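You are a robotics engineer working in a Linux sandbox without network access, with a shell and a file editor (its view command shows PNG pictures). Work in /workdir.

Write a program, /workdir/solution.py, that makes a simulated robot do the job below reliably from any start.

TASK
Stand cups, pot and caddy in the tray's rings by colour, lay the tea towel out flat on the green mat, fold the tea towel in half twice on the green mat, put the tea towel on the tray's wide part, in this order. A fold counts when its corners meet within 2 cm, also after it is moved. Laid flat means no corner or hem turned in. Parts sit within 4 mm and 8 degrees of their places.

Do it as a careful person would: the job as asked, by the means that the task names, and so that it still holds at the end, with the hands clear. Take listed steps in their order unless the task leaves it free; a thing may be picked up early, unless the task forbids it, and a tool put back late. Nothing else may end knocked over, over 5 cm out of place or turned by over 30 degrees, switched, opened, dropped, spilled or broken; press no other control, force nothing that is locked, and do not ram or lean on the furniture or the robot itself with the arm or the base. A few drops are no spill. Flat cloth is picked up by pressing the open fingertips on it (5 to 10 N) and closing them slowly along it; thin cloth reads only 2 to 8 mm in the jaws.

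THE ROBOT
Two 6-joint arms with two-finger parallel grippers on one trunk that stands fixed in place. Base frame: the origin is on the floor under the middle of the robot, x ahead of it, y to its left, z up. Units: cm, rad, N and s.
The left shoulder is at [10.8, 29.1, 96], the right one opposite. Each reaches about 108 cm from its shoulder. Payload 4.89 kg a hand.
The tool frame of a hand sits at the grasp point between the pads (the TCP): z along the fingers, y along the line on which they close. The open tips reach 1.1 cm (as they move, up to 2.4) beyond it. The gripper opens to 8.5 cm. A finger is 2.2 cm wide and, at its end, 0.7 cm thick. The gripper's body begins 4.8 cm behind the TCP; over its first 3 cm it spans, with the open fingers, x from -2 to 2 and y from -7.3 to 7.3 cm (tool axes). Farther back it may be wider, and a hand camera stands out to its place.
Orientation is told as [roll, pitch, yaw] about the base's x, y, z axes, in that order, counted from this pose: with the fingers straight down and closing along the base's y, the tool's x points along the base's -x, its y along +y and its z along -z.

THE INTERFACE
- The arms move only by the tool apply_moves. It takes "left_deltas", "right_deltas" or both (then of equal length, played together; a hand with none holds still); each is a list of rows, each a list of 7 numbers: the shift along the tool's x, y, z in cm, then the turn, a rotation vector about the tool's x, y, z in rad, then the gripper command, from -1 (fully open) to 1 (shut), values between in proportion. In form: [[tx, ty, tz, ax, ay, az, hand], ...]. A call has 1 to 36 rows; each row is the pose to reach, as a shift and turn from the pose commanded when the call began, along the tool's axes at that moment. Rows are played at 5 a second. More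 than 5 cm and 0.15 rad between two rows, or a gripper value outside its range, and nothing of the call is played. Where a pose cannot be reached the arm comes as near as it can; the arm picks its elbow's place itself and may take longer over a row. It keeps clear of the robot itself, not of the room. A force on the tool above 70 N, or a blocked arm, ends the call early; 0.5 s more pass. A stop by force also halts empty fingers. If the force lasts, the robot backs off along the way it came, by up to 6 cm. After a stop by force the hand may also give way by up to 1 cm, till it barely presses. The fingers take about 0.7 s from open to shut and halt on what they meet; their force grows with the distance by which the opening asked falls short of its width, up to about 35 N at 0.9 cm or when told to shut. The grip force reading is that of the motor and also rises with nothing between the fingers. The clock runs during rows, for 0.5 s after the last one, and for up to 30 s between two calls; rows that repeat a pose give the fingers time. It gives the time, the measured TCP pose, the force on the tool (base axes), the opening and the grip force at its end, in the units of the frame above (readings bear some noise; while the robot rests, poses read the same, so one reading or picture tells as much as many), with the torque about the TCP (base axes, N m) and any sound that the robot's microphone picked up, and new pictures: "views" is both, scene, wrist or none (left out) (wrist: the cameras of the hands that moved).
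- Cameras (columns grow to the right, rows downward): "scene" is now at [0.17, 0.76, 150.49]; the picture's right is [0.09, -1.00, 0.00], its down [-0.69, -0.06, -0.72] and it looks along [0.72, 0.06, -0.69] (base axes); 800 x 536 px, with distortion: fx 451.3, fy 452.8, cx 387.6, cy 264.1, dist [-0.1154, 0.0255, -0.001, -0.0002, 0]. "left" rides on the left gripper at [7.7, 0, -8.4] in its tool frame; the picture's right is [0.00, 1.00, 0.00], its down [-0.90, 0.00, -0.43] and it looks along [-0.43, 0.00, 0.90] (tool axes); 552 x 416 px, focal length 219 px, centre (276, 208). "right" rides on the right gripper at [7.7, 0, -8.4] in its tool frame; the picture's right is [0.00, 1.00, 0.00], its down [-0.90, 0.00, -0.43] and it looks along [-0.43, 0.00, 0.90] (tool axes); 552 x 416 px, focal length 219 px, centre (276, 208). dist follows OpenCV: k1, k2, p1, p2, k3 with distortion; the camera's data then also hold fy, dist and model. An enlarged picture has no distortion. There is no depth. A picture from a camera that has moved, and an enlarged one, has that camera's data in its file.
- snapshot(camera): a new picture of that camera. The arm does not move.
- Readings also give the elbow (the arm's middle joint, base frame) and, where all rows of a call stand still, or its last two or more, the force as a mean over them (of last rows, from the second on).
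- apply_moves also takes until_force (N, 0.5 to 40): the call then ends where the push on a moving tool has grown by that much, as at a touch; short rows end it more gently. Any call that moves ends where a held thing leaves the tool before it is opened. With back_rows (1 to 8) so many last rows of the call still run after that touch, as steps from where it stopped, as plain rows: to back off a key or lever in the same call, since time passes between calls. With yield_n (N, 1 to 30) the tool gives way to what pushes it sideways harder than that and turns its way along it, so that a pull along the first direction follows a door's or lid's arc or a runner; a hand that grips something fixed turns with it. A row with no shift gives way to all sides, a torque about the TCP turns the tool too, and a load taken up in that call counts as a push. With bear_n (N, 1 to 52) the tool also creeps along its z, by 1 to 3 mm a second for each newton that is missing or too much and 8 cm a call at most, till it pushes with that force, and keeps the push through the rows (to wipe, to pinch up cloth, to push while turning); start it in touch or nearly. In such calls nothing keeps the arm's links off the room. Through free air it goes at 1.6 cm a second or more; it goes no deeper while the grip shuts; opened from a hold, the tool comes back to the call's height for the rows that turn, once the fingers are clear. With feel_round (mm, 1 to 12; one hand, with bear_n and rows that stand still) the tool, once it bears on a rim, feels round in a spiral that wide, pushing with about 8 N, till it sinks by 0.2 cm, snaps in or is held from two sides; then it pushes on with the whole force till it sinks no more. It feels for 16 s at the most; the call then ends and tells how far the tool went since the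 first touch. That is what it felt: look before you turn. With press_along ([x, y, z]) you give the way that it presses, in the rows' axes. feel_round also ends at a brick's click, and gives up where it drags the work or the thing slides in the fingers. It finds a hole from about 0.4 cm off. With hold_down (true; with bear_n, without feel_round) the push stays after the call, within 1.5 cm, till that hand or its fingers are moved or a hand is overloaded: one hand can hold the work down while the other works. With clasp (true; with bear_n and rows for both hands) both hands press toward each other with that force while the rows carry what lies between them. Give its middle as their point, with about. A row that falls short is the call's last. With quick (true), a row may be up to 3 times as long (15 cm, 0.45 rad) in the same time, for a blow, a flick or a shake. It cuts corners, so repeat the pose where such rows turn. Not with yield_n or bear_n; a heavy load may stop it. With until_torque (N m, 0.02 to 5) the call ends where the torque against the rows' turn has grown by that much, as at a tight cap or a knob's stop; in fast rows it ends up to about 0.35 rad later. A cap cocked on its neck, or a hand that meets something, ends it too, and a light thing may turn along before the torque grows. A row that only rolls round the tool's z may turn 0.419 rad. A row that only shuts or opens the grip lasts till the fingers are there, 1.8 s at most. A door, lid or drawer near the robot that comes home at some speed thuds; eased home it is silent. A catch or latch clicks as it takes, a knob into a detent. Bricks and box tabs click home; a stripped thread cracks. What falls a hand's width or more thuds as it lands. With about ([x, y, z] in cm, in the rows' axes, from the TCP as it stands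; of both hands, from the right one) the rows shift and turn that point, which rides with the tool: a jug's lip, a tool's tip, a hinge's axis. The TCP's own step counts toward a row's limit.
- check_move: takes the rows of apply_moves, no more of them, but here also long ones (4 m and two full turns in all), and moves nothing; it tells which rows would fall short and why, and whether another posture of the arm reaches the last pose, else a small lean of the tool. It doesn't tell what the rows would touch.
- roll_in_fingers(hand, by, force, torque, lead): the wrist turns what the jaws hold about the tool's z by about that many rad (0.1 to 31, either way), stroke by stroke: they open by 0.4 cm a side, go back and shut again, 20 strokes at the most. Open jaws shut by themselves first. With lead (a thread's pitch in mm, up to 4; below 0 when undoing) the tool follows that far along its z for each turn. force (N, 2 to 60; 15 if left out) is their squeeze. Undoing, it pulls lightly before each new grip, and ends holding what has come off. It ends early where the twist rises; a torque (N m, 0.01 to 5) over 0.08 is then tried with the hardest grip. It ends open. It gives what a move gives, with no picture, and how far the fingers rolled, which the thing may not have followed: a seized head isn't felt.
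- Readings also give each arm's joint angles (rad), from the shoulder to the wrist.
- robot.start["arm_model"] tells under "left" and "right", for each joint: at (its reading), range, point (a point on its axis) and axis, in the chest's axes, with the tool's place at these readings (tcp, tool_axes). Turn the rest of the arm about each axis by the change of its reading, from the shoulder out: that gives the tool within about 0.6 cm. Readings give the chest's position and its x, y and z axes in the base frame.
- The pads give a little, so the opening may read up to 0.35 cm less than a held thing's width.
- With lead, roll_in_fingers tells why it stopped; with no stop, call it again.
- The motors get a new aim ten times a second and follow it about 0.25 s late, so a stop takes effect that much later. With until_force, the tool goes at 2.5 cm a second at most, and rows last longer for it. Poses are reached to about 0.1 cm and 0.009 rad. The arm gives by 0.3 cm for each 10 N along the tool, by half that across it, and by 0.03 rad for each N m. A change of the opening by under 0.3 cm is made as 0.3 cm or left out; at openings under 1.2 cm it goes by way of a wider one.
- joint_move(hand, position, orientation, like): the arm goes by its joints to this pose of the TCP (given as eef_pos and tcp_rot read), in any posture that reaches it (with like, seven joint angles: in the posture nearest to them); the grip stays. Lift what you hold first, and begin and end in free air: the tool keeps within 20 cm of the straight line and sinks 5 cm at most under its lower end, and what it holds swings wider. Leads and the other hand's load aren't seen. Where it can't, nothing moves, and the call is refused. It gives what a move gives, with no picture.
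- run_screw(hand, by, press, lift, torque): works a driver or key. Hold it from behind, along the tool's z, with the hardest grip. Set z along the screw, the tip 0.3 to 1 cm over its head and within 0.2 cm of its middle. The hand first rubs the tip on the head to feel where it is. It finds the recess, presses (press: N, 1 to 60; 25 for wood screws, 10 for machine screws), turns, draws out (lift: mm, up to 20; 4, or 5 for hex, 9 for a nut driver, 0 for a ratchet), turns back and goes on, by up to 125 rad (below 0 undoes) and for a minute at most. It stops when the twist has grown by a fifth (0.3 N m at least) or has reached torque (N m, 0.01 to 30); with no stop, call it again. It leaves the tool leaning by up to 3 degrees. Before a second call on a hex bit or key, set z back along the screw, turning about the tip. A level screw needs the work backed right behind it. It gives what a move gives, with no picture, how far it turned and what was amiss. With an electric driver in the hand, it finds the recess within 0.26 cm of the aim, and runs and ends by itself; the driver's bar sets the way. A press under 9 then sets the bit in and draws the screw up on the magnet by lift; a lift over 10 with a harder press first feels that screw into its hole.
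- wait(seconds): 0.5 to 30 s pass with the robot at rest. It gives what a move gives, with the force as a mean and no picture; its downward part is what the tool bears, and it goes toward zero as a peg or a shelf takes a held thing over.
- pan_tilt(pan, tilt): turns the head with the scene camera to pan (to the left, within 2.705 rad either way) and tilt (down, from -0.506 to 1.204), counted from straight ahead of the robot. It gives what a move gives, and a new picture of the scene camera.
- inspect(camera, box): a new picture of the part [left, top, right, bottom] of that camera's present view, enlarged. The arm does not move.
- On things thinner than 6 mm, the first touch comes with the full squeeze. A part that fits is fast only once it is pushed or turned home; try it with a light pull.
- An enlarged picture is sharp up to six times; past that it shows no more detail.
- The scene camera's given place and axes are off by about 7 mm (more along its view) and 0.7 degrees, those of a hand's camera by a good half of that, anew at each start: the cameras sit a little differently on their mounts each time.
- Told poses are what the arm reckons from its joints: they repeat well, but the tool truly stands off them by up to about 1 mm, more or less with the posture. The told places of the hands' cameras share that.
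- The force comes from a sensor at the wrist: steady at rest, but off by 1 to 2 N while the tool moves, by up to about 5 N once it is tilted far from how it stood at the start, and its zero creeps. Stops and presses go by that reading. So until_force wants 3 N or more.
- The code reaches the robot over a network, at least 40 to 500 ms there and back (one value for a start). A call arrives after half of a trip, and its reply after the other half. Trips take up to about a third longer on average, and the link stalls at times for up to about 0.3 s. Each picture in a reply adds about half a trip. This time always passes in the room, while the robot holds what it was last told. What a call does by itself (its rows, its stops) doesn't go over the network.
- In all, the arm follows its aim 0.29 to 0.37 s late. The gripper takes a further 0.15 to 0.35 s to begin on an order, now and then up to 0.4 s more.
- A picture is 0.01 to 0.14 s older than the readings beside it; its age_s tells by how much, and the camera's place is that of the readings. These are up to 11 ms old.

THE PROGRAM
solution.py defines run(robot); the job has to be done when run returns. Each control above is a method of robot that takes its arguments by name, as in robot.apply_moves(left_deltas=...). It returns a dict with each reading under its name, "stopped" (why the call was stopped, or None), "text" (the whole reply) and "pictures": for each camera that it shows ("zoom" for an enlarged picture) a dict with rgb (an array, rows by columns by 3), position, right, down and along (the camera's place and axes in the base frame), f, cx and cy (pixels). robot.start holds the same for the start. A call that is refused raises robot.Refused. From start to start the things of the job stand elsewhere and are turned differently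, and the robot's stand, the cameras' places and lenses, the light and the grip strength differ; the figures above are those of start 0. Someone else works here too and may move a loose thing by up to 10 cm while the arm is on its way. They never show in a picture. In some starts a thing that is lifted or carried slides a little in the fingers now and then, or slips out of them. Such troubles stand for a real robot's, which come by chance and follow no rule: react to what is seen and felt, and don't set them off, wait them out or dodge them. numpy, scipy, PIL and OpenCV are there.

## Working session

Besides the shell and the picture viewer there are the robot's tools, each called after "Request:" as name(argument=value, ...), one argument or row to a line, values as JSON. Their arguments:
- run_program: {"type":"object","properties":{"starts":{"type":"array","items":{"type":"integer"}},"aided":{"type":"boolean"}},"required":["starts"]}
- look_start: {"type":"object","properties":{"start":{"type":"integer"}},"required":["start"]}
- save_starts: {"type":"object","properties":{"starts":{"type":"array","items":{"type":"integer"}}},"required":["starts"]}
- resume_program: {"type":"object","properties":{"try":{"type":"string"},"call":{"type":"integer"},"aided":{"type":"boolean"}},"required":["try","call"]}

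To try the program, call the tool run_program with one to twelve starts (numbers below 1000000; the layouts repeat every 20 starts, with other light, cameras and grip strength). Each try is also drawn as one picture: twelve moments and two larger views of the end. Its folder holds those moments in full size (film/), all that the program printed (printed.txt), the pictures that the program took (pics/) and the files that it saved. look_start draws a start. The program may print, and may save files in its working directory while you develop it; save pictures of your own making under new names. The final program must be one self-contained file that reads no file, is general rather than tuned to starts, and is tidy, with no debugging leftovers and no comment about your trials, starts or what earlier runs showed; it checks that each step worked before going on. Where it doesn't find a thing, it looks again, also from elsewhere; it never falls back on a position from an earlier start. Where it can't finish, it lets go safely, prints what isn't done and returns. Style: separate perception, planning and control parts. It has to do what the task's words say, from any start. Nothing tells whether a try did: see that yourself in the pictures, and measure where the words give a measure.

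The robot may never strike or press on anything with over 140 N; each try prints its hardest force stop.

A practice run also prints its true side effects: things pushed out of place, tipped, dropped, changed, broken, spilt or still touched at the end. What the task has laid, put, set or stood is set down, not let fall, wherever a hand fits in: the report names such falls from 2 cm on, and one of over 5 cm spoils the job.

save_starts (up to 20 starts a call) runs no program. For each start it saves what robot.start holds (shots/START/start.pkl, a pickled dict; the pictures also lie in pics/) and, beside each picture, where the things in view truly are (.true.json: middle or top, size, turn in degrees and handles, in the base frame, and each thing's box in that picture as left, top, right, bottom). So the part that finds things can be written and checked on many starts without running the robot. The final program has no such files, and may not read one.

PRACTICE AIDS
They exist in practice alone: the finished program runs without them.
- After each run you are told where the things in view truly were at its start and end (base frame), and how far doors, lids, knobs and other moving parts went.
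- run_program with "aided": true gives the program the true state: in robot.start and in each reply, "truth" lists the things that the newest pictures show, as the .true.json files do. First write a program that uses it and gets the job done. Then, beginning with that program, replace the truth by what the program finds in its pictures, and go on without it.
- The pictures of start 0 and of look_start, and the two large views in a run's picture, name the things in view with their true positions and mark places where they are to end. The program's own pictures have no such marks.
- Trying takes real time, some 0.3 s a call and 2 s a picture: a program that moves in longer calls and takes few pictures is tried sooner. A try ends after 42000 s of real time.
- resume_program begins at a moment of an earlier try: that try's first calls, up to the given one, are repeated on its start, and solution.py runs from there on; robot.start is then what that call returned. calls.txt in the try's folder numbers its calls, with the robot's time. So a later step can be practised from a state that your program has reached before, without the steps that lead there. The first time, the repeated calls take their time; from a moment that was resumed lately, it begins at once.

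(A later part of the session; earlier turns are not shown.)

```bash
cd /workdir; cat src/24_outlines.py src/26_things.py src/30_towel.py
```

```text
# ======================================================================================
# Perception: matching the outlines of known shapes to a picture's edges
# ======================================================================================

class Edges:
    """The colour edges of a view, blurred to about `grain` cm at the distance of `near`."""

    def __init__(self, view, near, grain):
        self.view = view
        self.pixels_per_cm = view.focal[0] / distance(view.position, near)
        blur = max(0.8, grain * self.pixels_per_cm)
        smooth = cv2.GaussianBlur(np.log(view.rgb + 25.0), (0, 0), max(0.8, blur / 2))
        dx, dy = (cv2.Sobel(smooth, cv2.CV_32F, *order) for order in ((1, 0), (0, 1)))
        tensor = np.dstack([(dx * dx + dy * dy).sum(axis=2), (dx * dx - dy * dy).sum(axis=2),
                            2 * (dx * dy).sum(axis=2)])
        self.tensor = cv2.GaussianBlur(tensor, (0, 0), blur / 2)
        noise = 1.5 * np.median(self.tensor[..., 0]) + 1e-4
        self.direction = np.float32(self.tensor[..., 1:] / (self.tensor[..., :1] + noise))

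    def normals(self, points, tangents):
        step = self.view.project(points + 0.05 * tangents)[0] - self.view.project(points)[0]
        step /= np.maximum(np.linalg.norm(step, axis=-1, keepdims=True), 1e-9)
        return np.stack([-step[..., 1], step[..., 0]], axis=-1)

    @staticmethod
    def doubled(normals):
        x, y = normals[..., 0], normals[..., 1]
        return np.stack([x * x - y * y, 2 * x * y], axis=-1)

    def agreement(self, points, tangents, shifts):
        """For each shift of an outline: summed edge agreement, and how many points are seen."""
        wanted = self.doubled(self.normals(points, tangents))
        found, seen = self.view.sample(self.direction, points + shifts[:, None])
        return ((found * wanted).sum(axis=-1) * seen).sum(axis=-1), seen.sum(axis=-1)

    def nearest(self, points, tangents, reach):
        """The strongest edge within reach across each outline point: pixel, normal, weight."""
        pixels, seen = self.view.project(points)
        normals = self.normals(points, tangents)
        offsets = np.linspace(-1, 1, 25) * max(reach * self.pixels_per_cm, 1.5)
        lines = np.float32(pixels[:, None] + offsets[:, None] * normals[:, None])
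        wanted = self.doubled(normals)[:, None]
        across = (cv2.remap(self.tensor, lines, None, cv2.INTER_CUBIC)[..., 1:] * wanted).sum(-1)
        aligned = (cv2.remap(self.direction, lines, None, cv2.INTER_LINEAR) * wanted).sum(-1)
        peaks = (across >= np.roll(across, 1, axis=1)) & (across >= np.roll(across, -1, axis=1))
        peaks[:, [0, -1]] = False
        merit = peaks * np.maximum(across, 0) ** 0.25 * (1.2 - (offsets / offsets[-1]) ** 2)
        rows, best = np.arange(len(points)), np.argmax(merit, axis=1)
        weights = np.maximum(aligned[rows, best], 0) * peaks[rows, best] * seen
        return lines[rows, best], normals, weights


def best_agreement(edge_maps, outline_in, shifts):
    """Mean agreement (-1 to 1) of an outline over several views, for each shift."""
    total, count = np.zeros(len(shifts)), np.zeros(len(shifts))
    for edges in edge_maps:
        points, tangents = outline_in(edges.view)
        if len(points):
            agreement, seen = edges.agreement(points, tangents, shifts)
            total += agreement / len(points)
            count += seen / len(points)
    return total / np.maximum(count, 0.6 * len(edge_maps))


def fit_outline(edge_maps, outline_in, moved, pose, reaches):
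    """Refines a pose. outline_in(view, pose) gives the outline's points and tangents there,
    and moved(points, pose, change) the same points after a small change of the pose."""
    pose = np.array(pose, float)
    for reach in reaches:
        matches = []
        for edges in edge_maps:
            points, tangents = outline_in(edges.view, pose)
            if len(points):
                matches.append((edges, points, *edges.nearest(points, tangents, reach)))

        def misfits(change):
            parts = [weights / edges.pixels_per_cm * (normals * (
                edges.view.project(moved(points, pose, change))[0] - pixels)).sum(axis=1)
                for edges, points, pixels, normals, weights in matches]
            return np.concatenate(parts + [0.02 * change])

        pose = pose + optimize.least_squares(misfits, np.zeros(len(pose)), loss="cauchy",
                                             f_scale=reach / 4).x
    return pose


def circle(centre, radius, count):
    """Points and tangents of a level circle."""
    angles = np.arange(count) * 2 * math.pi / count
    outward = at_height(np.stack([np.cos(angles), np.sin(angles)], axis=1), 0.0)
    return centre + radius * outward, np.cross(UP, outward)


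def silhouette(view, foot, profile, count):
    """Points and tangents along the outer outline of a convex, upright, round body."""
    cloud = np.concatenate([circle(foot + z * UP, radius, 48)[0] for z, radius in profile])
    local = (cloud - view.position) @ view.axes
    if local[:, 2].min() < 1:
        return np.zeros((0, 3)), np.zeros((0, 3))
    flat = np.float32(1000 * local[:, :2] / local[:, 2:])
    order = cv2.convexHull(flat, returnPoints=False)[:, 0]
    order = np.append(order, order[0])
    travelled = np.r_[0, np.cumsum(np.linalg.norm(np.diff(flat[order], axis=0), axis=1))]
    stations = (np.arange(count) + 0.5) * travelled[-1] / count
    piece = np.searchsorted(travelled, stations) - 1
    share = (stations - travelled[piece]) / np.diff(travelled)[piece]
    steps = np.diff(cloud[order], axis=0)[piece]
    return (cloud[order[piece]] + share[:, None] * steps,
            steps / np.linalg.norm(steps, axis=1, keepdims=True))


def joined(outlines):
    return tuple(np.concatenate(part) for part in zip(*outlines))


def square_of_shifts(reach, step):
    line = np.arange(-reach, reach + step / 2, step)
    return at_height(np.array(list(itertools.product(line, line))), 0.0)


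# ======================================================================================
# Perception: cups, pot, caddy and tray
# ======================================================================================

@dataclass(frozen=True)
class Kind:
    """A round thing: its body's profile and the level circles seen on it, as (height, radius)."""
    name: str
    count: int
    has_colour: object
    profile: tuple
    circles: tuple
    height: float

    @property
    def radius(self):
        return max(radius for _, radius in self.profile)

    def outline(self, view, foot):
        return joined([silhouette(view, foot, self.profile, 40)]
                      + [circle(foot + z * UP, radius, round(8 * radius) + 4)
                         for z, radius in self.circles])


CUP = Kind("cup", 2, is_green, ((0, 2.05), (0.6, 2.22), (2, 2.65), (3.5, 2.76), (5.13, 2.8)),
           ((5.13, 2.8), (5.13, 2.48)), 5.2)
POT = Kind("pot", 1, is_white, ((0, 2.33), (0.8, 2.55), (1.7, 2.68), (2.6, 2.72), (4.24, 2.62)),
           ((4.24, 2.62), (5.45, 0.61)), 5.7)
CADDY = Kind("caddy", 1, is_red, ((0, 2.33), (4.9, 2.45), (5.68, 2.45)), ((5.68, 2.45),), 5.7)
KINDS = (CUP, POT, CADDY)


@dataclass(eq=False)
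class Thing:
    kind: Kind
    foot: np.ndarray
    score: float = 0.0


@dataclass
class Tray:
    """The tray; `yaw` points from its rings to its wide part."""
    centre: np.ndarray
    yaw: float
    table_z: float

    HALF, WALL, HEIGHT, FLOOR = 14.2, 0.6, 1.95, 0.6
    RING_ROW, RING_PITCH, RING_HEIGHT, RING_RADII = 10.16, 6.8, 1.32, (2.51, 2.96)
    DIVIDER = (6.17, 6.67)

    @property
    def floor_z(self):
        return self.table_z + self.FLOOR

    @property
    def footprint(self):
        return Rectangle(self.centre, heading(self.yaw), 2 * self.HALF, 2 * self.HALF)

    @property
    def wide_part(self):
        inner, divider = self.HALF - self.WALL, self.DIVIDER[0]
        return Rectangle(self.centre + (inner - divider) / 2 * heading(self.yaw),
                         left_of(heading(self.yaw)), 2 * inner, inner + divider)

    def seat(self, ring):
        """The middle of a ring's floor."""
        ahead = heading(self.yaw)
        return at_height(self.centre - self.RING_ROW * ahead
                         + (ring - 1.5) * self.RING_PITCH * left_of(ahead), self.floor_z)

    def ground_at(self, xy):
        return self.floor_z if self.footprint.margin(xy) > 0 else self.table_z

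    def outline(self, fine=True):
        """The top edges of rings and walls, or only their middle lines."""
        def edges_of(pair):
            return pair if fine else [np.mean(pair)]

        ahead = at_height(heading(self.yaw), 0.0)
        aside = np.cross(UP, ahead)
        top = at_height(self.centre, self.table_z + self.HEIGHT)
        parts = [circle(self.seat(ring) + (self.RING_HEIGHT - self.FLOOR) * UP, radius, 24)
                 for ring in range(4) for radius in edges_of(self.RING_RADII)]
        walls = [(sign * offset * out, run) for out, run in ((ahead, aside), (aside, ahead))
                 for sign in (-1, 1) for offset in edges_of((self.HALF - self.WALL, self.HALF))]
        walls += [(-offset * ahead, aside) for offset in edges_of(self.DIVIDER)]
        stations = np.linspace(-12, 12, 14)[:, None]
        parts += [(top + middle + stations * run, np.tile(run, (14, 1))) for middle, run in walls]
        return joined(parts)


def hidden_by(view, points, things):
    """Which points lie behind any of the things, as a camera sees them."""
    hidden = np.zeros(len(points), bool)
    for thing in things:
        for z in np.arange(0.0, thing.kind.height + 0.6, 1.0) + thing.foot[2]:
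            share = (z - points[:, 2]) / (view.position[2] - points[:, 2])
            crossing = points[:, :2] + share[:, None] * (view.position[:2] - points[:, :2])
            near = np.linalg.norm(crossing - thing.foot[:2], axis=1) < thing.kind.radius + 0.3
            hidden |= near & (share > 0)
    return hidden


def refine_tray(views, tray, things=(), reach=0.8):
    """The tray's exact pose near a guess, and how well it fits (0 to 1)."""
    def posed(pose):
        return Tray(pose[:2], pose[2] / 10, tray.table_z)

    def outline_in(view, pose):
        points, tangents = posed(pose).outline()
        shown = ~hidden_by(view, points, things) & view.project(points)[1]
        return points[shown], tangents[shown]

    def moved(points, pose, change):
        pivot = at_height(pose[:2], 0.0)
        return (points - pivot) @ turn(change[2] / 10 * UP).T + pivot + at_height(change, 0.0)

    def best_near(edge_maps, pose, span, step):
        shifts, options = square_of_shifts(span, step), []
        for twist in np.arange(-span, span + step / 2, step):
            scores = best_agreement(edge_maps, lambda view: outline_in(view, pose + twist * UP),
                                    shifts)
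            options.append((scores.max(), pose + shifts[np.argmax(scores)] + twist * UP))
        return max(options, key=lambda option: option[0])

    edge_maps = [Edges(view, at_height(tray.centre, tray.table_z), 0.05) for view in views]
    pose = best_near(edge_maps, np.r_[tray.centre, 10 * tray.yaw], reach, 0.1)[1]
    pose = fit_outline(edge_maps, outline_in, moved, pose, (0.18, 0.12))
    return posed(pose), best_near(edge_maps, pose, 0.0, 1.0)[0]


def find_tray(views, low, high, z):
    """The tray within a region, or None."""
    tops = [TopView(view, low, high, z + 1.2, 0.5) for view in views]
    wood = np.mean([np.float32(is_wood(top.rgb) & top.seen) for top in tops], axis=0)
    inside, around = disc(27), disc(42) - np.pad(disc(36), 6)
    density = (cv2.filter2D(wood, -1, inside / inside.sum(), borderType=cv2.BORDER_CONSTANT)
               - cv2.filter2D(wood, -1, around / around.sum(), borderType=cv2.BORDER_CONSTANT) / 2)
    centre = tops[0].place(np.unravel_index(np.argmax(density), density.shape))
    edge_maps = [Edges(view, at_height(centre, z), 0.4) for view in views]
    shifts, options = square_of_shifts(4.0, 0.5), []
    for yaw in np.radians(np.arange(0, 360, 3)):
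        outline = Tray(centre, yaw, z).outline(fine=False)
        scores = best_agreement(edge_maps, lambda view: outline, shifts)
        options.append((scores.max(), Tray(centre + shifts[np.argmax(scores), :2], yaw, z)))
    tray, fit = refine_tray(views, max(options, key=lambda option: option[0])[1])
    return tray if fit > 0.35 else None


def ring_kinds(views, tray):
    """The kind of thing whose colour each ring's floor has; None if they don't make the set."""
    votes = np.zeros((4, len(KINDS)))
    for view, ring in itertools.product(views, range(4)):
        colours, seen = view.sample(view.rgb, tray.seat(ring) + square_of_shifts(1.0, 0.5))
        votes[ring] += [(kind.has_colour(colours) & seen).sum() for kind in KINDS]
    kinds = [KINDS[index] for index in np.argmax(votes, axis=1)]
    return kinds if all(kinds.count(kind) == kind.count for kind in KINDS) else None


def colour_share(views, kind, feet):
    """How much of the flank has the kind's colour, if such a thing stood at each foot."""
    matching, shown = np.zeros(len(feet)), np.zeros(len(feet))
    for view in views:
        facing = at_height(view.position - feet, 0.0)
        facing /= np.linalg.norm(facing, axis=1, keepdims=True)
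        aside = np.cross(UP, facing)
        spots = np.array([feet + 1.6 * facing + step * aside + z * UP
                          for step in (-1.2, 0.0, 1.2) for z in (2.0, 3.3)])
        colours, seen = view.sample(view.rgb, spots)
        matching += (kind.has_colour(colours) & seen).sum(axis=0)
        shown += seen.sum(axis=0)
    return matching / np.maximum(shown, 6)


def refine_thing(views, thing, reach, plane=np.eye(3)[:2]):
    """A thing's exact place near a guess, with how well it fits (0 to 1).

    It is looked for along the two directions of plane: over the table, unless told otherwise.
    """
    kind, shifts = thing.kind, square_of_shifts(reach, 0.1)[:, :2] @ plane
    edge_maps = [Edges(view, thing.foot, 0.06) for view in views]
    scores = best_agreement(edge_maps, lambda view: kind.outline(view, thing.foot), shifts)
    foot = fit_outline(edge_maps, kind.outline,
                       lambda points, _, change: points + plane @ change @ plane,
                       thing.foot + shifts[np.argmax(scores)], (0.2, 0.12))
    score = best_agreement(edge_maps, lambda view: kind.outline(view, foot), np.zeros((1, 3)))
    return Thing(kind, foot, float(score[0]))


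def search_kind(views, kind, low, high, tray):
    """Places in a region where a thing of this kind seems to stand, the likeliest first."""
    block = 4.8
    edge_maps = [Edges(view, at_height((low + high) / 2, tray.table_z), 0.22) for view in views]
    shifts, candidates = square_of_shifts(block / 2, 0.3), []
    for xy in itertools.product(*(np.arange(a + block / 2, b, block) for a, b in zip(low, high))):
        middle = at_height(xy, tray.ground_at(xy))
        likely = shifts[colour_share(views, kind, middle + shifts) > 0.45]
        if len(likely):
            scores = best_agreement(edge_maps, lambda view: kind.outline(view, middle), likely)
            candidates.append(Thing(kind, middle + likely[np.argmax(scores)], scores.max()))
    found = []
    for rough in apart(candidates)[:kind.count + 3]:
        foot = at_height(rough.foot, tray.ground_at(rough.foot))
        found.append(refine_thing(views, Thing(kind, foot), 0.5))
    return [thing for thing in apart(found) if thing.score > 0.44]


def apart(things):
    """The things by falling score, without those that overlap a better one."""
    kept = []
    for thing in sorted(things, key=lambda thing: -thing.score):
        if all(distance(thing.foot[:2], other.foot[:2]) > 4.5 for other in kept):
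            kept.append(thing)
    return kept


def find_things(views, low, high, tray):
    """The cups, pot and caddy that stand in a region; some may be missing."""
    found = apart(thing for kind in KINDS for thing in search_kind(views, kind, low, high, tray))
    return [thing for kind in KINDS
            for thing in [other for other in found if other.kind is kind][:kind.count]]


# ======================================================================================
# Perception: the towel
# ======================================================================================

TOWEL_LENGTH, TOWEL_WIDTH = 43.3, 29.4
TOWEL_AREA = TOWEL_LENGTH * TOWEL_WIDTH
STRIPE_PITCH, STRIPE_WIDTH = 4.92, 1.03


def thin_blue(rgb, seen, cell):
    """Which cells of a top view are blue and too narrow for anything but a stripe."""
    blue = is_blue(rgb) & seen
    return blue & ~opened(blue, 2.0 / cell)


def stripe_spots(view, low, high, z, spacing=2.0):
    """Places at height z in a region where the towel's blue stripes are seen."""
    top = TopView(view, low, high, z, 0.25)
    stripes = thin_blue(top.rgb, top.seen, top.cell)
    spots = top.grid[stripes & heaviest_patch(closed(stripes, 12), stripes)]
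    return spacing * np.unique(np.rint(spots / spacing), axis=0)


def stripes_end(spots, outward):
    """Where the stripes of a heap end on one side, and the way that they run there."""
    near_end = spots[spots @ outward > (spots @ outward).max() - 5.0]
    gaps = (near_end[:, None] - near_end).reshape(-1, 2)
    gaps = gaps[np.linalg.norm(gaps, axis=1) < 3.0]
    way = np.linalg.eigh(gaps.T @ gaps + 0.1 * len(gaps) * np.outer(outward, outward))[1][:, 1]
    way = way * np.sign(way @ outward)
    last = near_end[near_end @ way > (near_end @ way).max() - 3.0] @ left_of(way)
    return (near_end @ way).max() * way + (last.min() + last.max()) / 2 * left_of(way), way


@dataclass(eq=False)
class Tip:
    """A point of the towel's outline that juts out, with the directions of its two edges.

    likeness (0 to 1) tells how much it looks like one of the towel's own corners; then
    `along` follows the long hem.
    """
    place: np.ndarray
    along: np.ndarray
    across: np.ndarray
    likeness: float


class TowelView:
    """The towel's outline and stripes, as one view shows them on a plain, level ground."""

    CELL = 0.15

    def __init__(self, view, ground, z, has_ground_colour):
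        corners = ground.corners(2.0)
        self.top = top = TopView(view, corners.min(axis=0), corners.max(axis=0), z + 0.15, self.CELL)
        rgb = cv2.GaussianBlur(top.rgb, (0, 0), 0.8)
        within = (ground.margin(top.grid) > 0.35) & top.seen
        self.stripes = thin_blue(rgb, within, self.CELL)
        self.bare = has_ground_colour(rgb) & within
        if self.bare.any():
            tints = np.stack(chroma(rgb), axis=-1)
            usual = np.median(tints[self.bare], axis=0)
            self.bare &= tints @ usual > usual @ usual / 2
        cloth = heaviest_patch(opened(within & ~self.bare, 2), self.stripes)
        self.outline = self.trace_outline(cloth) if (cloth & self.stripes).any() else np.zeros((0, 2))
        cloth = np.zeros(cloth.shape, np.uint8)
        if len(self.outline):
            self.outline = self.sharpened(self.outline, view, z + 0.15)
            cv2.fillPoly(cloth, [np.int32(np.rint((self.outline - top.low) / self.CELL))[:, ::-1]], 1)
        self.area = cloth.sum() * self.CELL ** 2
        self.is_open = self.area > 0.75 * TOWEL_AREA
        self.depth = (ndimage.distance_transform_edt(cloth)
                      - ndimage.distance_transform_edt(1 - cloth)) * self.CELL

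    def trace_outline(self, cloth, step=0.2):
        """Evenly spaced points round the cloth, counterclockwise."""
        contours = cv2.findContours(np.uint8(cloth), cv2.RETR_EXTERNAL, cv2.CHAIN_APPROX_NONE)[0]
        points = self.top.place(max(contours, key=len)[::-1, 0, ::-1])
        points = ndimage.gaussian_filter1d(points, 1.0, axis=0, mode="wrap")
        if cv2.contourArea(np.float32(points), oriented=True) < 0:
            points = points[::-1]
        travelled = np.r_[0, np.cumsum(np.linalg.norm(np.diff(points, axis=0), axis=1))]
        stations = np.arange(0, travelled[-1], step)
        return np.stack([np.interp(stations, travelled, axis) for axis in points.T], axis=1)

    @staticmethod
    def sharpened(outline, view, z):
        """The outline, moved sideways to where the picture changes most steeply."""
        tangents = ndimage.gaussian_filter1d(outline, 2.0, axis=0, order=1, mode="wrap")
        normals = tangents[:, ::-1] * (1, -1) / (np.linalg.norm(tangents, axis=1)[:, None] + 1e-9)
        offsets = np.arange(-0.9, 0.61, 0.05)
        colours = view.sample(view.rgb, at_height(
            outline[:, None] + offsets[:, None] * normals[:, None], z))[0]
        steepness = np.linalg.norm(ndimage.gaussian_filter1d(colours, 1.5, axis=1, order=1), axis=2)
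        shifts = offsets[np.argmax(steepness * (np.abs(offsets + 0.1) < 0.45), axis=1)]
        return outline + ndimage.median_filter(shifts, 7, mode="wrap")[:, None] * normals

    def quadrangle(self):
        return Quadrangle.fitting(self.outline)

    def middle_line_near(self, spot, across):
        """The point of the top layer's lengthwise middle line next to a spot, told by the stripes."""
        depths = np.arange(0.05, TOWEL_WIDTH, 0.1)
        pattern = (depths % STRIPE_PITCH < STRIPE_WIDTH) - STRIPE_WIDTH / STRIPE_PITCH
        band = spot + np.arange(-1.5, 1.51, 0.15)[:, None, None, None] * left_of(across)
        shifts, options = np.arange(-2.0, 2.01, 0.05), []
        for from_blue_hem in (1, -1):
            offsets = shifts[:, None] + from_blue_hem * (depths - TOWEL_WIDTH / 2)
            blue = self.top.lookup(self.stripes, band + offsets[..., None] * across).mean(axis=0)
            fits = ndimage.gaussian_filter1d(blue @ pattern, 4.0)
            options.append((fits.max(), shifts[np.argmax(fits)]))
        return spot + max(options)[1] * across

    def stripe_normals(self):
        """The direction across each stripe as a complex number of twice its angle; else zero."""
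        dx, dy = np.gradient(ndimage.gaussian_filter(np.float32(self.stripes), 2.0))
        doubled = ndimage.gaussian_filter((dx + 1j * dy) ** 2, 4.0)
        return self.stripes * doubled / (np.abs(doubled) + 1e-9)

    def striped_share(self, start, end):
        """The share of a line beside which stripes run along it, as they do by an open long hem."""
        across = left_of(unit(end - start))
        normals = self.top.lookup(self.stripe_normals, np.linspace(start, end, 24)[2:-2, None]
                                  + np.arange(-5.5, 5.6, 0.3)[:, None] * across)
        return ((normals / complex(*across) ** 2).real > 0.8).any(axis=1).mean()

    def tips(self):
        """The outline's jutting points."""
        ahead, behind = (np.roll(self.outline, shift, axis=0) - self.outline for shift in (-10, 10))
        angles = (np.arctan2(*behind.T[::-1]) - np.arctan2(*ahead.T[::-1])) % (2 * math.pi)
        sharpest = (angles == ndimage.minimum_filter1d(angles, 15, mode="wrap")) & (angles < 2.35)
        return [self.tip_at(index) for index in np.flatnonzero(sharpest)]

    def tip_at(self, index):
        """The tip at a point of the outline, read as the kind of corner that it resembles most."""
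        sides = [self.outline.take(index + way * np.arange(3, 19), axis=0, mode="wrap")
                 for way in (1, -1)]
        lines = [(side.mean(axis=0), unit(side[8:].mean(axis=0) - side[:8].mean(axis=0)))
                 for side in sides]
        (a, first), (b, second) = lines
        crossing = a + first * np.linalg.lstsq(np.c_[first, -second], b - a, rcond=None)[0][0]
        place = crossing if distance(crossing, self.outline[index]) < 0.8 else self.outline[index]
        bend = max(np.abs((side - middle) @ left_of(way)).max()
                   for side, (middle, way) in zip(sides, lines))
        squareness = math.exp(-(first @ second / 0.45) ** 2 - (bend / 0.5) ** 2)
        squareness *= self.top.lookup(self.bare, place - 0.7 * unit(first + second))
        return max((Tip(place, along, across, squareness * self.match(place, along, across, blue_hem))
                    for along, across in ((first, second), (second, first))
                    for blue_hem in (True, False)), key=lambda tip: tip.likeness)

    def match(self, corner, along, across, blue_hem):
        """How well (0 to 1) the stripes next to a point are those at a corner of the towel."""
        def blue_at(depths):
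            runs = np.linspace(0.6, 3.6, 11)[:, None, None]
            return self.top.lookup(self.stripes, corner + runs * along + depths[:, None] * across)

        white_width = TOWEL_WIDTH % STRIPE_PITCH - STRIPE_WIDTH
        stripe = (0.0 if blue_hem else white_width) + STRIPE_WIDTH * np.array([0.15, 0.5, 0.85])
        gap = (STRIPE_WIDTH if blue_hem else 0.0) + np.linspace(0.5, white_width - 0.7, 6)
        return float(blue_at(stripe).any(axis=1).mean() * (1 - blue_at(gap).mean()) ** 4)
```

```bash
cd /workdir; cat src/40_reach.py src/42_grasps.py src/44_pinches.py src/46_tracks.py
```

```text
# ======================================================================================
# Planning: what the arms reach, and the hand's shape
# ======================================================================================

HANDS = ("left", "right")
CAMERA_PLACE = np.array([7.7, 0.0, -8.4])
CAMERA_AXES = np.array([[0.0, 1.0, 0.0], [-0.903, 0.0, -0.43], [-0.43, 0.0, 0.903]])
CAMERA_AIM = np.array([-0.243, 0.0, 0.97])
FINGER_HALF_WIDTH, FINGER_THICKNESS = 1.1, 0.75


class Trouble(Exception):
    """A step cannot go on as it was planned."""


class Arm:
    """Which poses one arm can take, from the robot's description of its joints."""

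    def __init__(self, start, hand):
        model = start["arm_model"][hand]
        points, axes = np.array(model["point"], float), np.array(model["axis"], float)
        tcp, fingers = np.array(model["tcp"], float), np.array(model["tool_axes"][2], float)
        links = np.diff(points[[1, 3, 4]], axis=0)
        self.base = points[0] + start["chest position"]
        self.span = np.linalg.norm(np.cross(links, axes[1]), axis=1).sum()
        self.wrist_length = abs((points[6] - points[5]) @ axes[5])
        self.hand_length = (tcp - points[5]) @ fingers
        self.side_offset = (tcp - self.hand_length * fingers - points[0]) @ axes[1]
        self.roll_limit = model["range"][6][1] - 0.15
        self.turns_yaw = np.array([axes[0, 2], 0, 0, 0, 0, 0, axes[6, 2]])

    def rough_yaw(self, joint_angles):
        """The hand's yaw with its whole turns, which the orientation alone doesn't tell."""
        return float(self.turns_yaw @ joint_angles)

    def outward(self, place):
        return unit(place[:2] - self.base[:2])

    def reaches(self, pose, spare=1.2):
        fingers = pose.axes[:, 2]
        wrist = pose.position - self.hand_length * fingers - self.base
        azimuth = angle_of(wrist) - math.asin(self.side_offset / max(math.hypot(*wrist[:2]), 20))
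        hinge = at_height(left_of(heading(azimuth)), 0.0)
        forearm_end = wrist - self.wrist_length * unit(np.cross(fingers, hinge))
        stretch = np.linalg.norm(np.cross(forearm_end, hinge))
        return stretch < self.span - spare and abs(pose.yaw - azimuth) < self.roll_limit

    def placing(self, tool_point, place, yaw, lean=(0.0, 0.0)):
        """The pose that puts a tool point at a place, leaned outward as far as that takes."""
        for extra in np.arange(0.0, 1.2, 0.04):
            pose = Pose.placing(tool_point, place, yaw, lean + extra * self.outward(place))
            if self.reaches(pose):
                return pose
        raise Trouble(f"{np.round(place)} is out of reach")

    def eased(self, pose):
        """The pose itself or, if it is a little too far, leaned outward about the fingertips."""
        if self.reaches(pose, 0.7):
            return pose
        return self.placing(SHUT_TIP, pose.place_of(SHUT_TIP), pose.yaw, pose.lean)

    def viewpoint(self, target, standoff, yaw=0.0, tilt=0.0):
        """A pose from which the hand's camera has the target in view, clear of the fingers."""
        return self.placing(CAMERA_PLACE + standoff * CAMERA_AIM, target, yaw, tilt * heading(yaw))


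def tip_reach(opening):
    """How far the fingertips stand out beyond the TCP."""
    return math.sqrt(5.7 ** 2 - (opening / 2 - 0.5) ** 2) - 3.3


SHUT_TIP = tip_reach(0.0) * UP


def hand_shape(opening):
    """The hand as balls in tool axes: their centres and radii."""
    tip, inner = tip_reach(opening), opening / 2
    balls = [(x, side * (inner + y), tip - back, 0.0) for side in (-1, 1)
             for x in (-FINGER_HALF_WIDTH, 0.0, FINGER_HALF_WIDTH)
             for y in (0.0, FINGER_THICKNESS) for back in (0.0, 1.2, 2.4, 3.6)]
    balls += [(x, side * (inner + y), tip - back, 0.7) for side in (-1, 1) for x in (-0.7, 0.7)
              for y, back in ((1.0, 4.4), (1.8, 5.4), (2.4, 6.8))]
    balls += [(0.0, y, -6.8, 2.0) for y in np.linspace(-inner - 1, inner + 1, 5)]
    balls += [(0.0, 0.0, z, 4.2) for z in (-11.0, -15.0, -19.0)] + [(0.0, 0.0, -24.0, 6.0)]
    balls += [(CAMERA_PLACE[0], y, CAMERA_PLACE[2] - 1.0, 2.8) for y in (-1.0, 1.0)]
    balls = np.array(balls)
    return balls[:, :3], balls[:, 3]


def path_rows(paths, pace):
    """Poses for each row along the hands' paths, evenly spaced and gentle at both ends."""
    rows = {hand: [] for hand in paths}
    legs = len(next(iter(paths.values()))) - 1
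    for leg in range(legs):
        ends = {hand: path[leg:leg + 2] for hand, path in paths.items()}
        count = math.ceil(max(max(distance(a.position, b.position) / pace, a.turn_to(b) / 0.14)
                              for a, b in ends.values()) + 1e-6)
        marks = list(np.arange(1.0, count + 1))
        if count > 1:
            marks = [0.4] * (leg == 0) + marks[:-1] + [count - 0.4] * (leg == legs - 1) + marks[-1:]
        for hand, (a, b) in ends.items():
            rows[hand] += [a.toward(b, mark / count) for mark in marks]
    return rows


# ======================================================================================
# Planning: how to hold a round thing on its way to a ring
# ======================================================================================

PAD_POINT = np.array([0.0, 0.0, 0.9])
CARRY_HEIGHT = 7.2
PICK_GAP, RELEASE_GAP, SQUEEZE = 1.6, 0.6, 0.7


@dataclass
class Grasp:
    """Jaws round an upright thing, leaned about their closing line so that it stays upright."""
    yaw: float
    lean: float
    lift: float = 0.0

    @property
    def foot_in_hand(self):
        """Where the thing's foot is meant to be, in tool axes."""
        sine, cosine = math.sin(self.lean), math.cos(self.lean)
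        height = 1.95 + self.lift + cosine + FINGER_HALF_WIDTH * abs(sine)
        return PAD_POINT + height * np.array([sine, 0.0, cosine])

    def holding(self, tool_point, place):
        return Pose.placing(tool_point, place, self.yaw, self.lean * heading(self.yaw))

    def pose(self, foot):
        return self.holding(self.foot_in_hand, foot)


class Obstacles:
    """What stands on the table: the tray, upright things and the heaped towel."""

    def __init__(self, tray, things, towel_spots):
        self.tray = tray
        self.posts = np.array([[*thing.foot[:2], thing.kind.radius, thing.foot[2] + thing.kind.height]
                               for thing in things]).reshape(-1, 4)
        self.soft_posts = np.array([[*spot, 1.5, tray.table_z + 5.0]
                                    for spot in towel_spots]).reshape(-1, 4)

    @staticmethod
    def room(aside, above):
        return np.hypot(np.maximum(aside, 0), np.maximum(above, 0)) + np.minimum(
            np.maximum(aside, above), 0)

    def room_to_posts(self, posts, centres, radii):
        aside = np.linalg.norm(centres[:, None, :2] - posts[:, :2], axis=2) - posts[:, 2]
        room = self.room(aside, centres[:, 2:] - posts[:, 3]) - radii[:, None]
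        return room.min(initial=math.inf)

    def leave_room_for(self, pinch):
        """Whether a hand that pinches cloth is clear of the things and of the tray's walls."""
        centres, radii = hand_shape(pinch.opening)
        room = max(-self.tray.footprint.margin(pinch.spot), self.tray.wide_part.margin(pinch.spot))
        return (room > pinch.opening / 2 + 1.3
                and self.room_to_posts(self.posts, pinch.pose.place_of(centres), radii) > 0.5)

    def crowding(self, pose, shape):
        """A cost for how near the hand comes to anything; infinite where it would touch."""
        centres, radii = pose.place_of(shape[0]), shape[1]
        heights = centres[:, 2] - self.tray.table_z
        to_tray = self.room(-self.tray.footprint.margin(centres), heights - Tray.HEIGHT)
        to_things = self.room_to_posts(self.posts, centres, radii)
        to_flats = (np.minimum(to_tray, heights) - radii).min()
        if min(to_things, to_flats) < 0.25:
            return math.inf
        return (0.5 / min(to_things, 1.8) + 0.1 / min(to_flats, 0.6)
                + 0.15 * max(0.0, -self.room_to_posts(self.soft_posts, centres, radii)))


def plan_carry(arm, thing, goal, obstacles):
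    """The cheapest way to bring a thing to a goal: cost, grasp at its place, grasp at the goal."""
    def options(foot, gap, lean, lift):
        shape = hand_shape(2 * thing.kind.radius + gap)
        rise = (obstacles.tray.table_z + CARRY_HEIGHT - foot[2]) * UP
        for yaw in np.arange(-3.2, 3.2, 0.16):
            grasp = Grasp(yaw, lean, lift)
            pose = grasp.pose(foot)
            if arm.reaches(pose.shifted(rise), 1.5) and arm.reaches(pose, 1.5):
                cost = obstacles.crowding(pose, shape) + 0.04 * abs(yaw)
                if cost < math.inf:
                    yield cost, grasp

    best = (math.inf, None, None)
    for lean, lift in sorted(itertools.product(np.arange(-0.9, 0.91, 0.1), (0.0, 0.6)),
                             key=lambda pair: abs(pair[0])):
        extra = 1.2 * lean ** 2 + 0.5 * lift
        if extra < best[0]:
            ends = itertools.product(options(thing.foot, PICK_GAP, lean, lift),
                                     options(goal, RELEASE_GAP, lean, lift))
            plans = [(extra + a + b + 0.06 * abs(pick.yaw - place.yaw), pick, place)
                     for (a, pick), (b, place) in ends]
            best = min(plans + [best], key=lambda plan: plan[0])
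    return best


def ring_order(arm, tray):
    """The rings along their row from the far end on, so that the hand needn't reach over any."""
    far_first = distance(tray.seat(0), arm.base) > distance(tray.seat(3), arm.base)
    return (0, 1, 2, 3) if far_first else (3, 2, 1, 0)


# ======================================================================================
# Planning: where to pinch the towel
# ======================================================================================

AHEAD, LEFTWARD = np.array([1.0, 0.0]), np.array([0.0, 1.0])
SIDE = {"left": 1, "right": -1}
TRAIL = {hand: unit([0.35, side]) for hand, side in SIDE.items()}  # from a hand to the tail it lays
PINCH_OPENINGS = {1: 3.5, 2: 6.75, 4: 6.75}  # by layers: only a high ridge takes the lower ones along


@dataclass
class Pinch:
    """Open fingertips set down at a spot; the ridge that they raise has the hand's yaw."""
    arm: Arm
    spot: np.ndarray
    ridge: np.ndarray
    opening: float
    pose: Pose

    def at(self, xy, z, turned=0.0, lean=(0.0, 0.0)):
        """The pose that has the shut fingertips at another place."""
        return self.arm.placing(SHUT_TIP, at_height(xy, z), self.pose.yaw + turned, np.array(lean))


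def turn_between(first, second):
    return wrap(angle_of(second) - angle_of(first))


def plan_pinch(arm, spot, ridge, z, opening, later_ridge=None):
    """The handiest way to set both fingertips down astride a ridge, or None; and its cost.

    The hand leans only about its closing line. With a later ridge, it may face either way,
    and has room to be turned to that.
    """
    half_turns = (0,) if later_ridge is None else (0, -1, 1, -2, 2)
    turned = 0.0 if later_ridge is None else turn_between(ridge, later_ridge)
    best = (None, math.inf)
    for half_turn, lean in itertools.product(half_turns, np.arange(-0.7, 0.71, 0.05)):
        yaw = angle_of(ridge) + half_turn * math.pi
        cost = 2 * lean ** 2 + 0.3 * (half_turn % 2) + 0.03 * abs(yaw)
        if cost < best[1] and abs(yaw + turned) < arm.roll_limit - 0.7:
            tips = at_height(spot, z + FINGER_HALF_WIDTH * abs(math.sin(lean)))
            pose = Pose.placing(tip_reach(opening) * UP, tips, yaw, lean * heading(yaw))
            if arm.reaches(pose) and arm.reaches(pose.shifted(4.0 * UP)):
                best = (Pinch(arm, spot, ridge, opening, pose), cost)
    return best


def spot_near(towel, tip, ridge, opening, spare):
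    """The place next to a tip at which both fingertips come down well within the cloth."""
    spots = tip.place + square_of_shifts(7.0, 0.2)[:, :2]
    spots = np.vstack([spots[towel.top.lookup(towel.depth, spots) > 0], tip.place])
    pads = np.array([a * FINGER_HALF_WIDTH * ridge + b * opening / 2 * left_of(ridge)
                     for a in (-1, 1) for b in (-1, 1)])
    depths = towel.top.lookup(towel.depth, spots[:, None] + pads).min(axis=1)
    return spots[np.argmin(np.linalg.norm(spots - tip.place, axis=1)
                           + 4.0 * spare * np.maximum(spare - depths, 0))]


class Misses:
    """Where the towel was tried in vain; there the next pinch goes further in, and wider."""

    def __init__(self):
        self.places = []

    def count(self, place):
        return sum(distance(place, other) < 6.0 for other in self.places)


def plan_tip_pinch(arm, towel, tip, ridge, z, misses, later_ridge):
    """A pinch at a tip, and its cost. If the arm can't reach it otherwise, it is set askew."""
    count = min(misses.count(tip.place), 3)
    opening = PINCH_OPENINGS[1] + 0.7 * count
    for skew in (0.0, 0.3, -0.3, 0.6, -0.6):
        skewed = heading(angle_of(ridge) + skew)
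        spot = spot_near(towel, tip, skewed, opening, 0.75 + 0.4 * count)
        pinch, cost = plan_pinch(arm, spot, skewed, z, opening, later_ridge)
        if pinch:
            return pinch, cost + abs(skew)
    return None, math.inf


def plan_spread(arms, towel, z, misses, shunned_way):
    """Pinches at the two tips that are likeliest to be the ends of a long hem, or None; and the
    way in which to lay the towel out, which is such that the hem leads and doesn't fold back."""
    best = (0.0, None, None)
    for pair in itertools.permutations(towel.tips(), 2):
        span, line = distance(pair[0].place, pair[1].place), unit(pair[0].place - pair[1].place)
        may_be_hem = span < TOWEL_LENGTH + 2
        if span < TOWEL_WIDTH + 1 or line[1] < 0.3 or (towel.is_open and not may_be_hem):
            continue
        corners = [tip for hand, tip in zip(HANDS, pair) if -SIDE[hand] * tip.along @ line > 0.92]
        as_hem = (may_be_hem * (1 + 2 * sum(tip.likeness for tip in corners))
                  * towel.striped_share(pair[0].place, pair[1].place) ** 2)
        merit = (math.prod((0.4 + tip.likeness) * 0.6 ** misses.count(tip.place) for tip in pair)
                 * (0.5 + as_hem) * min(span / TOWEL_LENGTH, 1.05) ** 4)
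        pinches = {}
        for hand, tip in zip(HANDS, pair):
            pinches[hand], cost = plan_tip_pinch(arms[hand], towel, tip, -SIDE[hand] * line, z,
                                                 misses, -SIDE[hand] * LEFTWARD)
            merit *= math.exp(-0.5 * cost)
        body_is_near = sum(tip.likeness * tip.across @ left_of(line) for tip in corners) > 0.5
        way = AHEAD if body_is_near else -AHEAD
        merit *= 0.3 if way @ shunned_way > 0.5 else 1.0
        if merit > best[0]:
            best = (merit, pinches, way)
    return best[1:]


def plan_lift(arms, towel, z, misses):
    """A hand and its pinch at the tip that is likeliest to be a corner, or None."""
    best = (0.0, None)
    for tip, hand in itertools.product(towel.tips(), HANDS):
        pinch, cost = plan_tip_pinch(arms[hand], towel, tip, unit(tip.along + tip.across), z,
                                     misses, TRAIL[hand])
        merit = ((0.3 + tip.likeness) * distance(tip.place, towel.outline.mean(axis=0))
                 * 0.5 ** misses.count(tip.place) * math.exp(-cost))
        if merit > best[0]:
            best = (merit, (hand, pinch))
    return best[1]


def plan_fetch(arm, spots, obstacles, misses):
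    """A pinch on a heap that is known by its stripes: at its left end, else where there is room."""
    heap = Rectangle.around(spots)
    end, outward = stripes_end(spots, heap.along * np.sign(heap.along[1]))
    places = [end - inset * outward for inset in (2.6, 4.0)]
    places += sorted(spots[::max(len(spots) // 40, 1)], key=lambda spot: distance(spot, end))
    for spot in places[min(misses.count(end), 1):]:
        opening = PINCH_OPENINGS[1] + 1.2 * min(misses.count(spot), 3)
        z = obstacles.tray.ground_at(spot)
        pinch, _ = plan_pinch(arm, spot, -outward, z, opening, TRAIL["left"])
        if pinch and misses.count(spot) < 4 and obstacles.leave_room_for(pinch):
            return pinch
    return None


def plan_stroke(arm, spot, shift, z):
    """First and last pose of a hand that presses on the towel at a spot and shifts it."""
    ends = at_height([spot, spot + shift], 0.0)
    farther = max(ends, key=lambda end: distance(end[:2], arm.base[:2]))
    pinch, _ = plan_pinch(arm, farther[:2], AHEAD, z, PINCH_OPENINGS[1])
    if pinch is None:
        raise Trouble("the towel's far side is out of reach")
    return [pinch.pose.shifted(end - farther) for end in ends]


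def plan_slide(arms, towel, way, goal_x, least, z):
    """Strokes that slide the towel's leading corners the given way, to goal_x but at least so far."""
    inside = towel.top.grid[towel.depth > 2.7]
    spots = {hand: inside[np.argmax(inside @ (way + SIDE[hand] * LEFTWARD))] for hand in HANDS}
    if spots["left"][1] - spots["right"][1] < 20:
        raise Trouble("the towel offers no two corners to slide it by")
    wanted = np.array([(goal_x - spot[0]) * way[0] - 2.7 for spot in spots.values()])
    shifts = np.clip(wanted.mean(), least, 12.0) + np.clip(wanted - wanted.mean(), -2.0, 2.0)
    return {hand: plan_stroke(arms[hand], spots[hand], shift * way, z)
            for hand, shift in zip(HANDS, shifts)}


def plan_squaring(arms, outline, z):
    """Strokes that draw the ends of a skewed towel's shorter diagonal apart."""
    ends = outline.diagonals[0]
    way = unit(ends[0] - ends[1])
    return {hand: plan_stroke(arms[hand], end - SIDE[hand] * 5.0 * way,
                              SIDE[hand] * (outline.skew / 4 + 0.3) * way, z)
            for hand, end in zip(HANDS, ends)}


def plan_crease(arms, ends, z, layers):
    """Pinches near the ends of a crease that is to be; the first end is the left hand's."""
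    way, pinches = unit(ends[0] - ends[1]), {}
    for hand, end in zip(HANDS, ends):
        ridge = -SIDE[hand] * way if abs(way[1]) > 0.7 else way * np.sign(way[0])
        spot = end - SIDE[hand] * (1.6 + 0.2 * layers) * way
        pinches[hand], _ = plan_pinch(arms[hand], spot, ridge, z, PINCH_OPENINGS[layers])
    if not all(pinches.values()):
        raise Trouble("the towel's middle line is out of reach")
    return pinches


def second_crease(towel):
    """The ends of the line on which a half-folded towel is to be creased, the left one first;
    and how far the lower layer lies beyond the upper one at the open end."""
    half = towel.quadrangle
    across = unit(half.point(1, 0) - half.point(-1, 0))
    first, second = (towel.middle_line_near(half.point(0, aside), across) for aside in (0.55, -0.75))
    way = unit(first - second)
    ends = [first + (half.point(0, aside) - first) @ way * way for aside in (1, -1)]
    return ends, 2 * (half.point(0, -1) - ends[1]) @ across


# ======================================================================================
# Planning: the paths that lay, fold and drag the towel
# ======================================================================================

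@dataclass
class Hold:
    """Two pinches that are carried as one. A bearing is that from the right one to the left."""
    pinches: dict

    def __post_init__(self):
        left, right = (self.pinches[hand].spot for hand in HANDS)
        self.middle, self.bearing = (left + right) / 2, angle_of(left - right)
        self.span = distance(left, right)

    def paths(self, stations):
        """Each hand's poses at stations of middle, z, bearing and, if given, lean."""
        return {hand: [pinch.at(middle + SIDE[hand] * self.span / 2 * heading(bearing), z,
                                wrap(bearing - self.bearing), *lean)
                       for middle, z, bearing, *lean in stations]
                for hand, pinch in self.pinches.items()}

    def lifting(self, middle, bearing, table_z, height):
        """Stations that lift the cloth clear and then bring it over another place."""
        return [(self.middle + gone * (middle - self.middle), table_z + risen * height,
                 self.bearing + gone * wrap(bearing - self.bearing))
                for gone, risen in ((0.0, 0.3), (0.1, 0.8), (0.5, 1.0), (1.0, 1.0))]


def laying_track(hang, travel, last_height, glide=9.0):
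    """(Distance gone, height) of a hand that lays hanging cloth out behind itself.

    The tail starts well clear and glides onto the table at a shallow angle, so that it isn't
    turned under. At the end the cloth is dragged a little, which smooths it.
    """
    return [(0.0, hang + 2.8), (glide, hang - 0.3 * glide + 1.1),
            (min(0.85 * hang + 0.67 * glide, travel - 4.0), 0.2 * hang + 1.0),
            (travel - 2.0, last_height + 1.0), (travel, last_height)]


def rounded(corners):
    """A smooth path along a polygon."""
    points = np.array(corners, float)
    for _ in range(3):
        cuts = np.minimum(0.25, 6.0 / np.linalg.norm(np.diff(points, axis=0), axis=1))[:, None]
        steps = np.diff(points, axis=0) * cuts
        inner = np.stack([points[:-1] + steps, points[1:] - steps], axis=1).reshape(-1, 2)
        points = np.vstack([points[:1], inner[1:-1], points[-1:]])
    return points


def trailing_headings(path, first, length=4.0):
    """The headings along a path of something that is towed and starts with the first."""
    headings = [first]
    for step in np.diff(path, axis=0):
        askew = wrap(angle_of(step) - headings[-1])
        headings.append(headings[-1] + askew * (1 - math.exp(-np.linalg.norm(step) / length)))
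    return headings


def way_into(tray):
    """The direction in which to enter the wide part, over one of its short sides."""
    along = tray.wide_part.along
    return along * np.sign(along @ (AHEAD + LEFTWARD))


def towing_track(tray, start, first_heading, lead):
    """(Place, z, heading) of a hand that tows the folded towel low over the table and the rim.

    It ends as far beyond the wide part's middle as the hand leads the towel's middle. Hanging
    freely, the layers would shift against each other.
    """
    way, middle = way_into(tray), tray.wide_part.centre
    run_up = middle - (Tray.HALF + 11.0) * way
    swing = 2.0 * unit(run_up - start) @ left_of(way) * left_of(way)  # the tail cuts the corner
    corners = rounded([start, run_up + swing, middle + lead * way])
    gone = np.r_[0, np.cumsum(np.linalg.norm(np.diff(corners, axis=0), axis=1))]
    stations = np.linspace(0, gone[-1], int(gone[-1] / 2.2) + 2)
    path = np.stack([np.interp(stations, gone, axis) for axis in corners.T], axis=1)
    past_rim = stations - (gone[-1] - lead - Tray.HALF)
    heights = np.interp(past_rim, (-14.0, -5.0, 3.0, Tray.HALF + lead), (3.0, 6.3, 6.3, 1.7))
    return list(zip(path, tray.table_z + heights, trailing_headings(path, first_heading)))
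```

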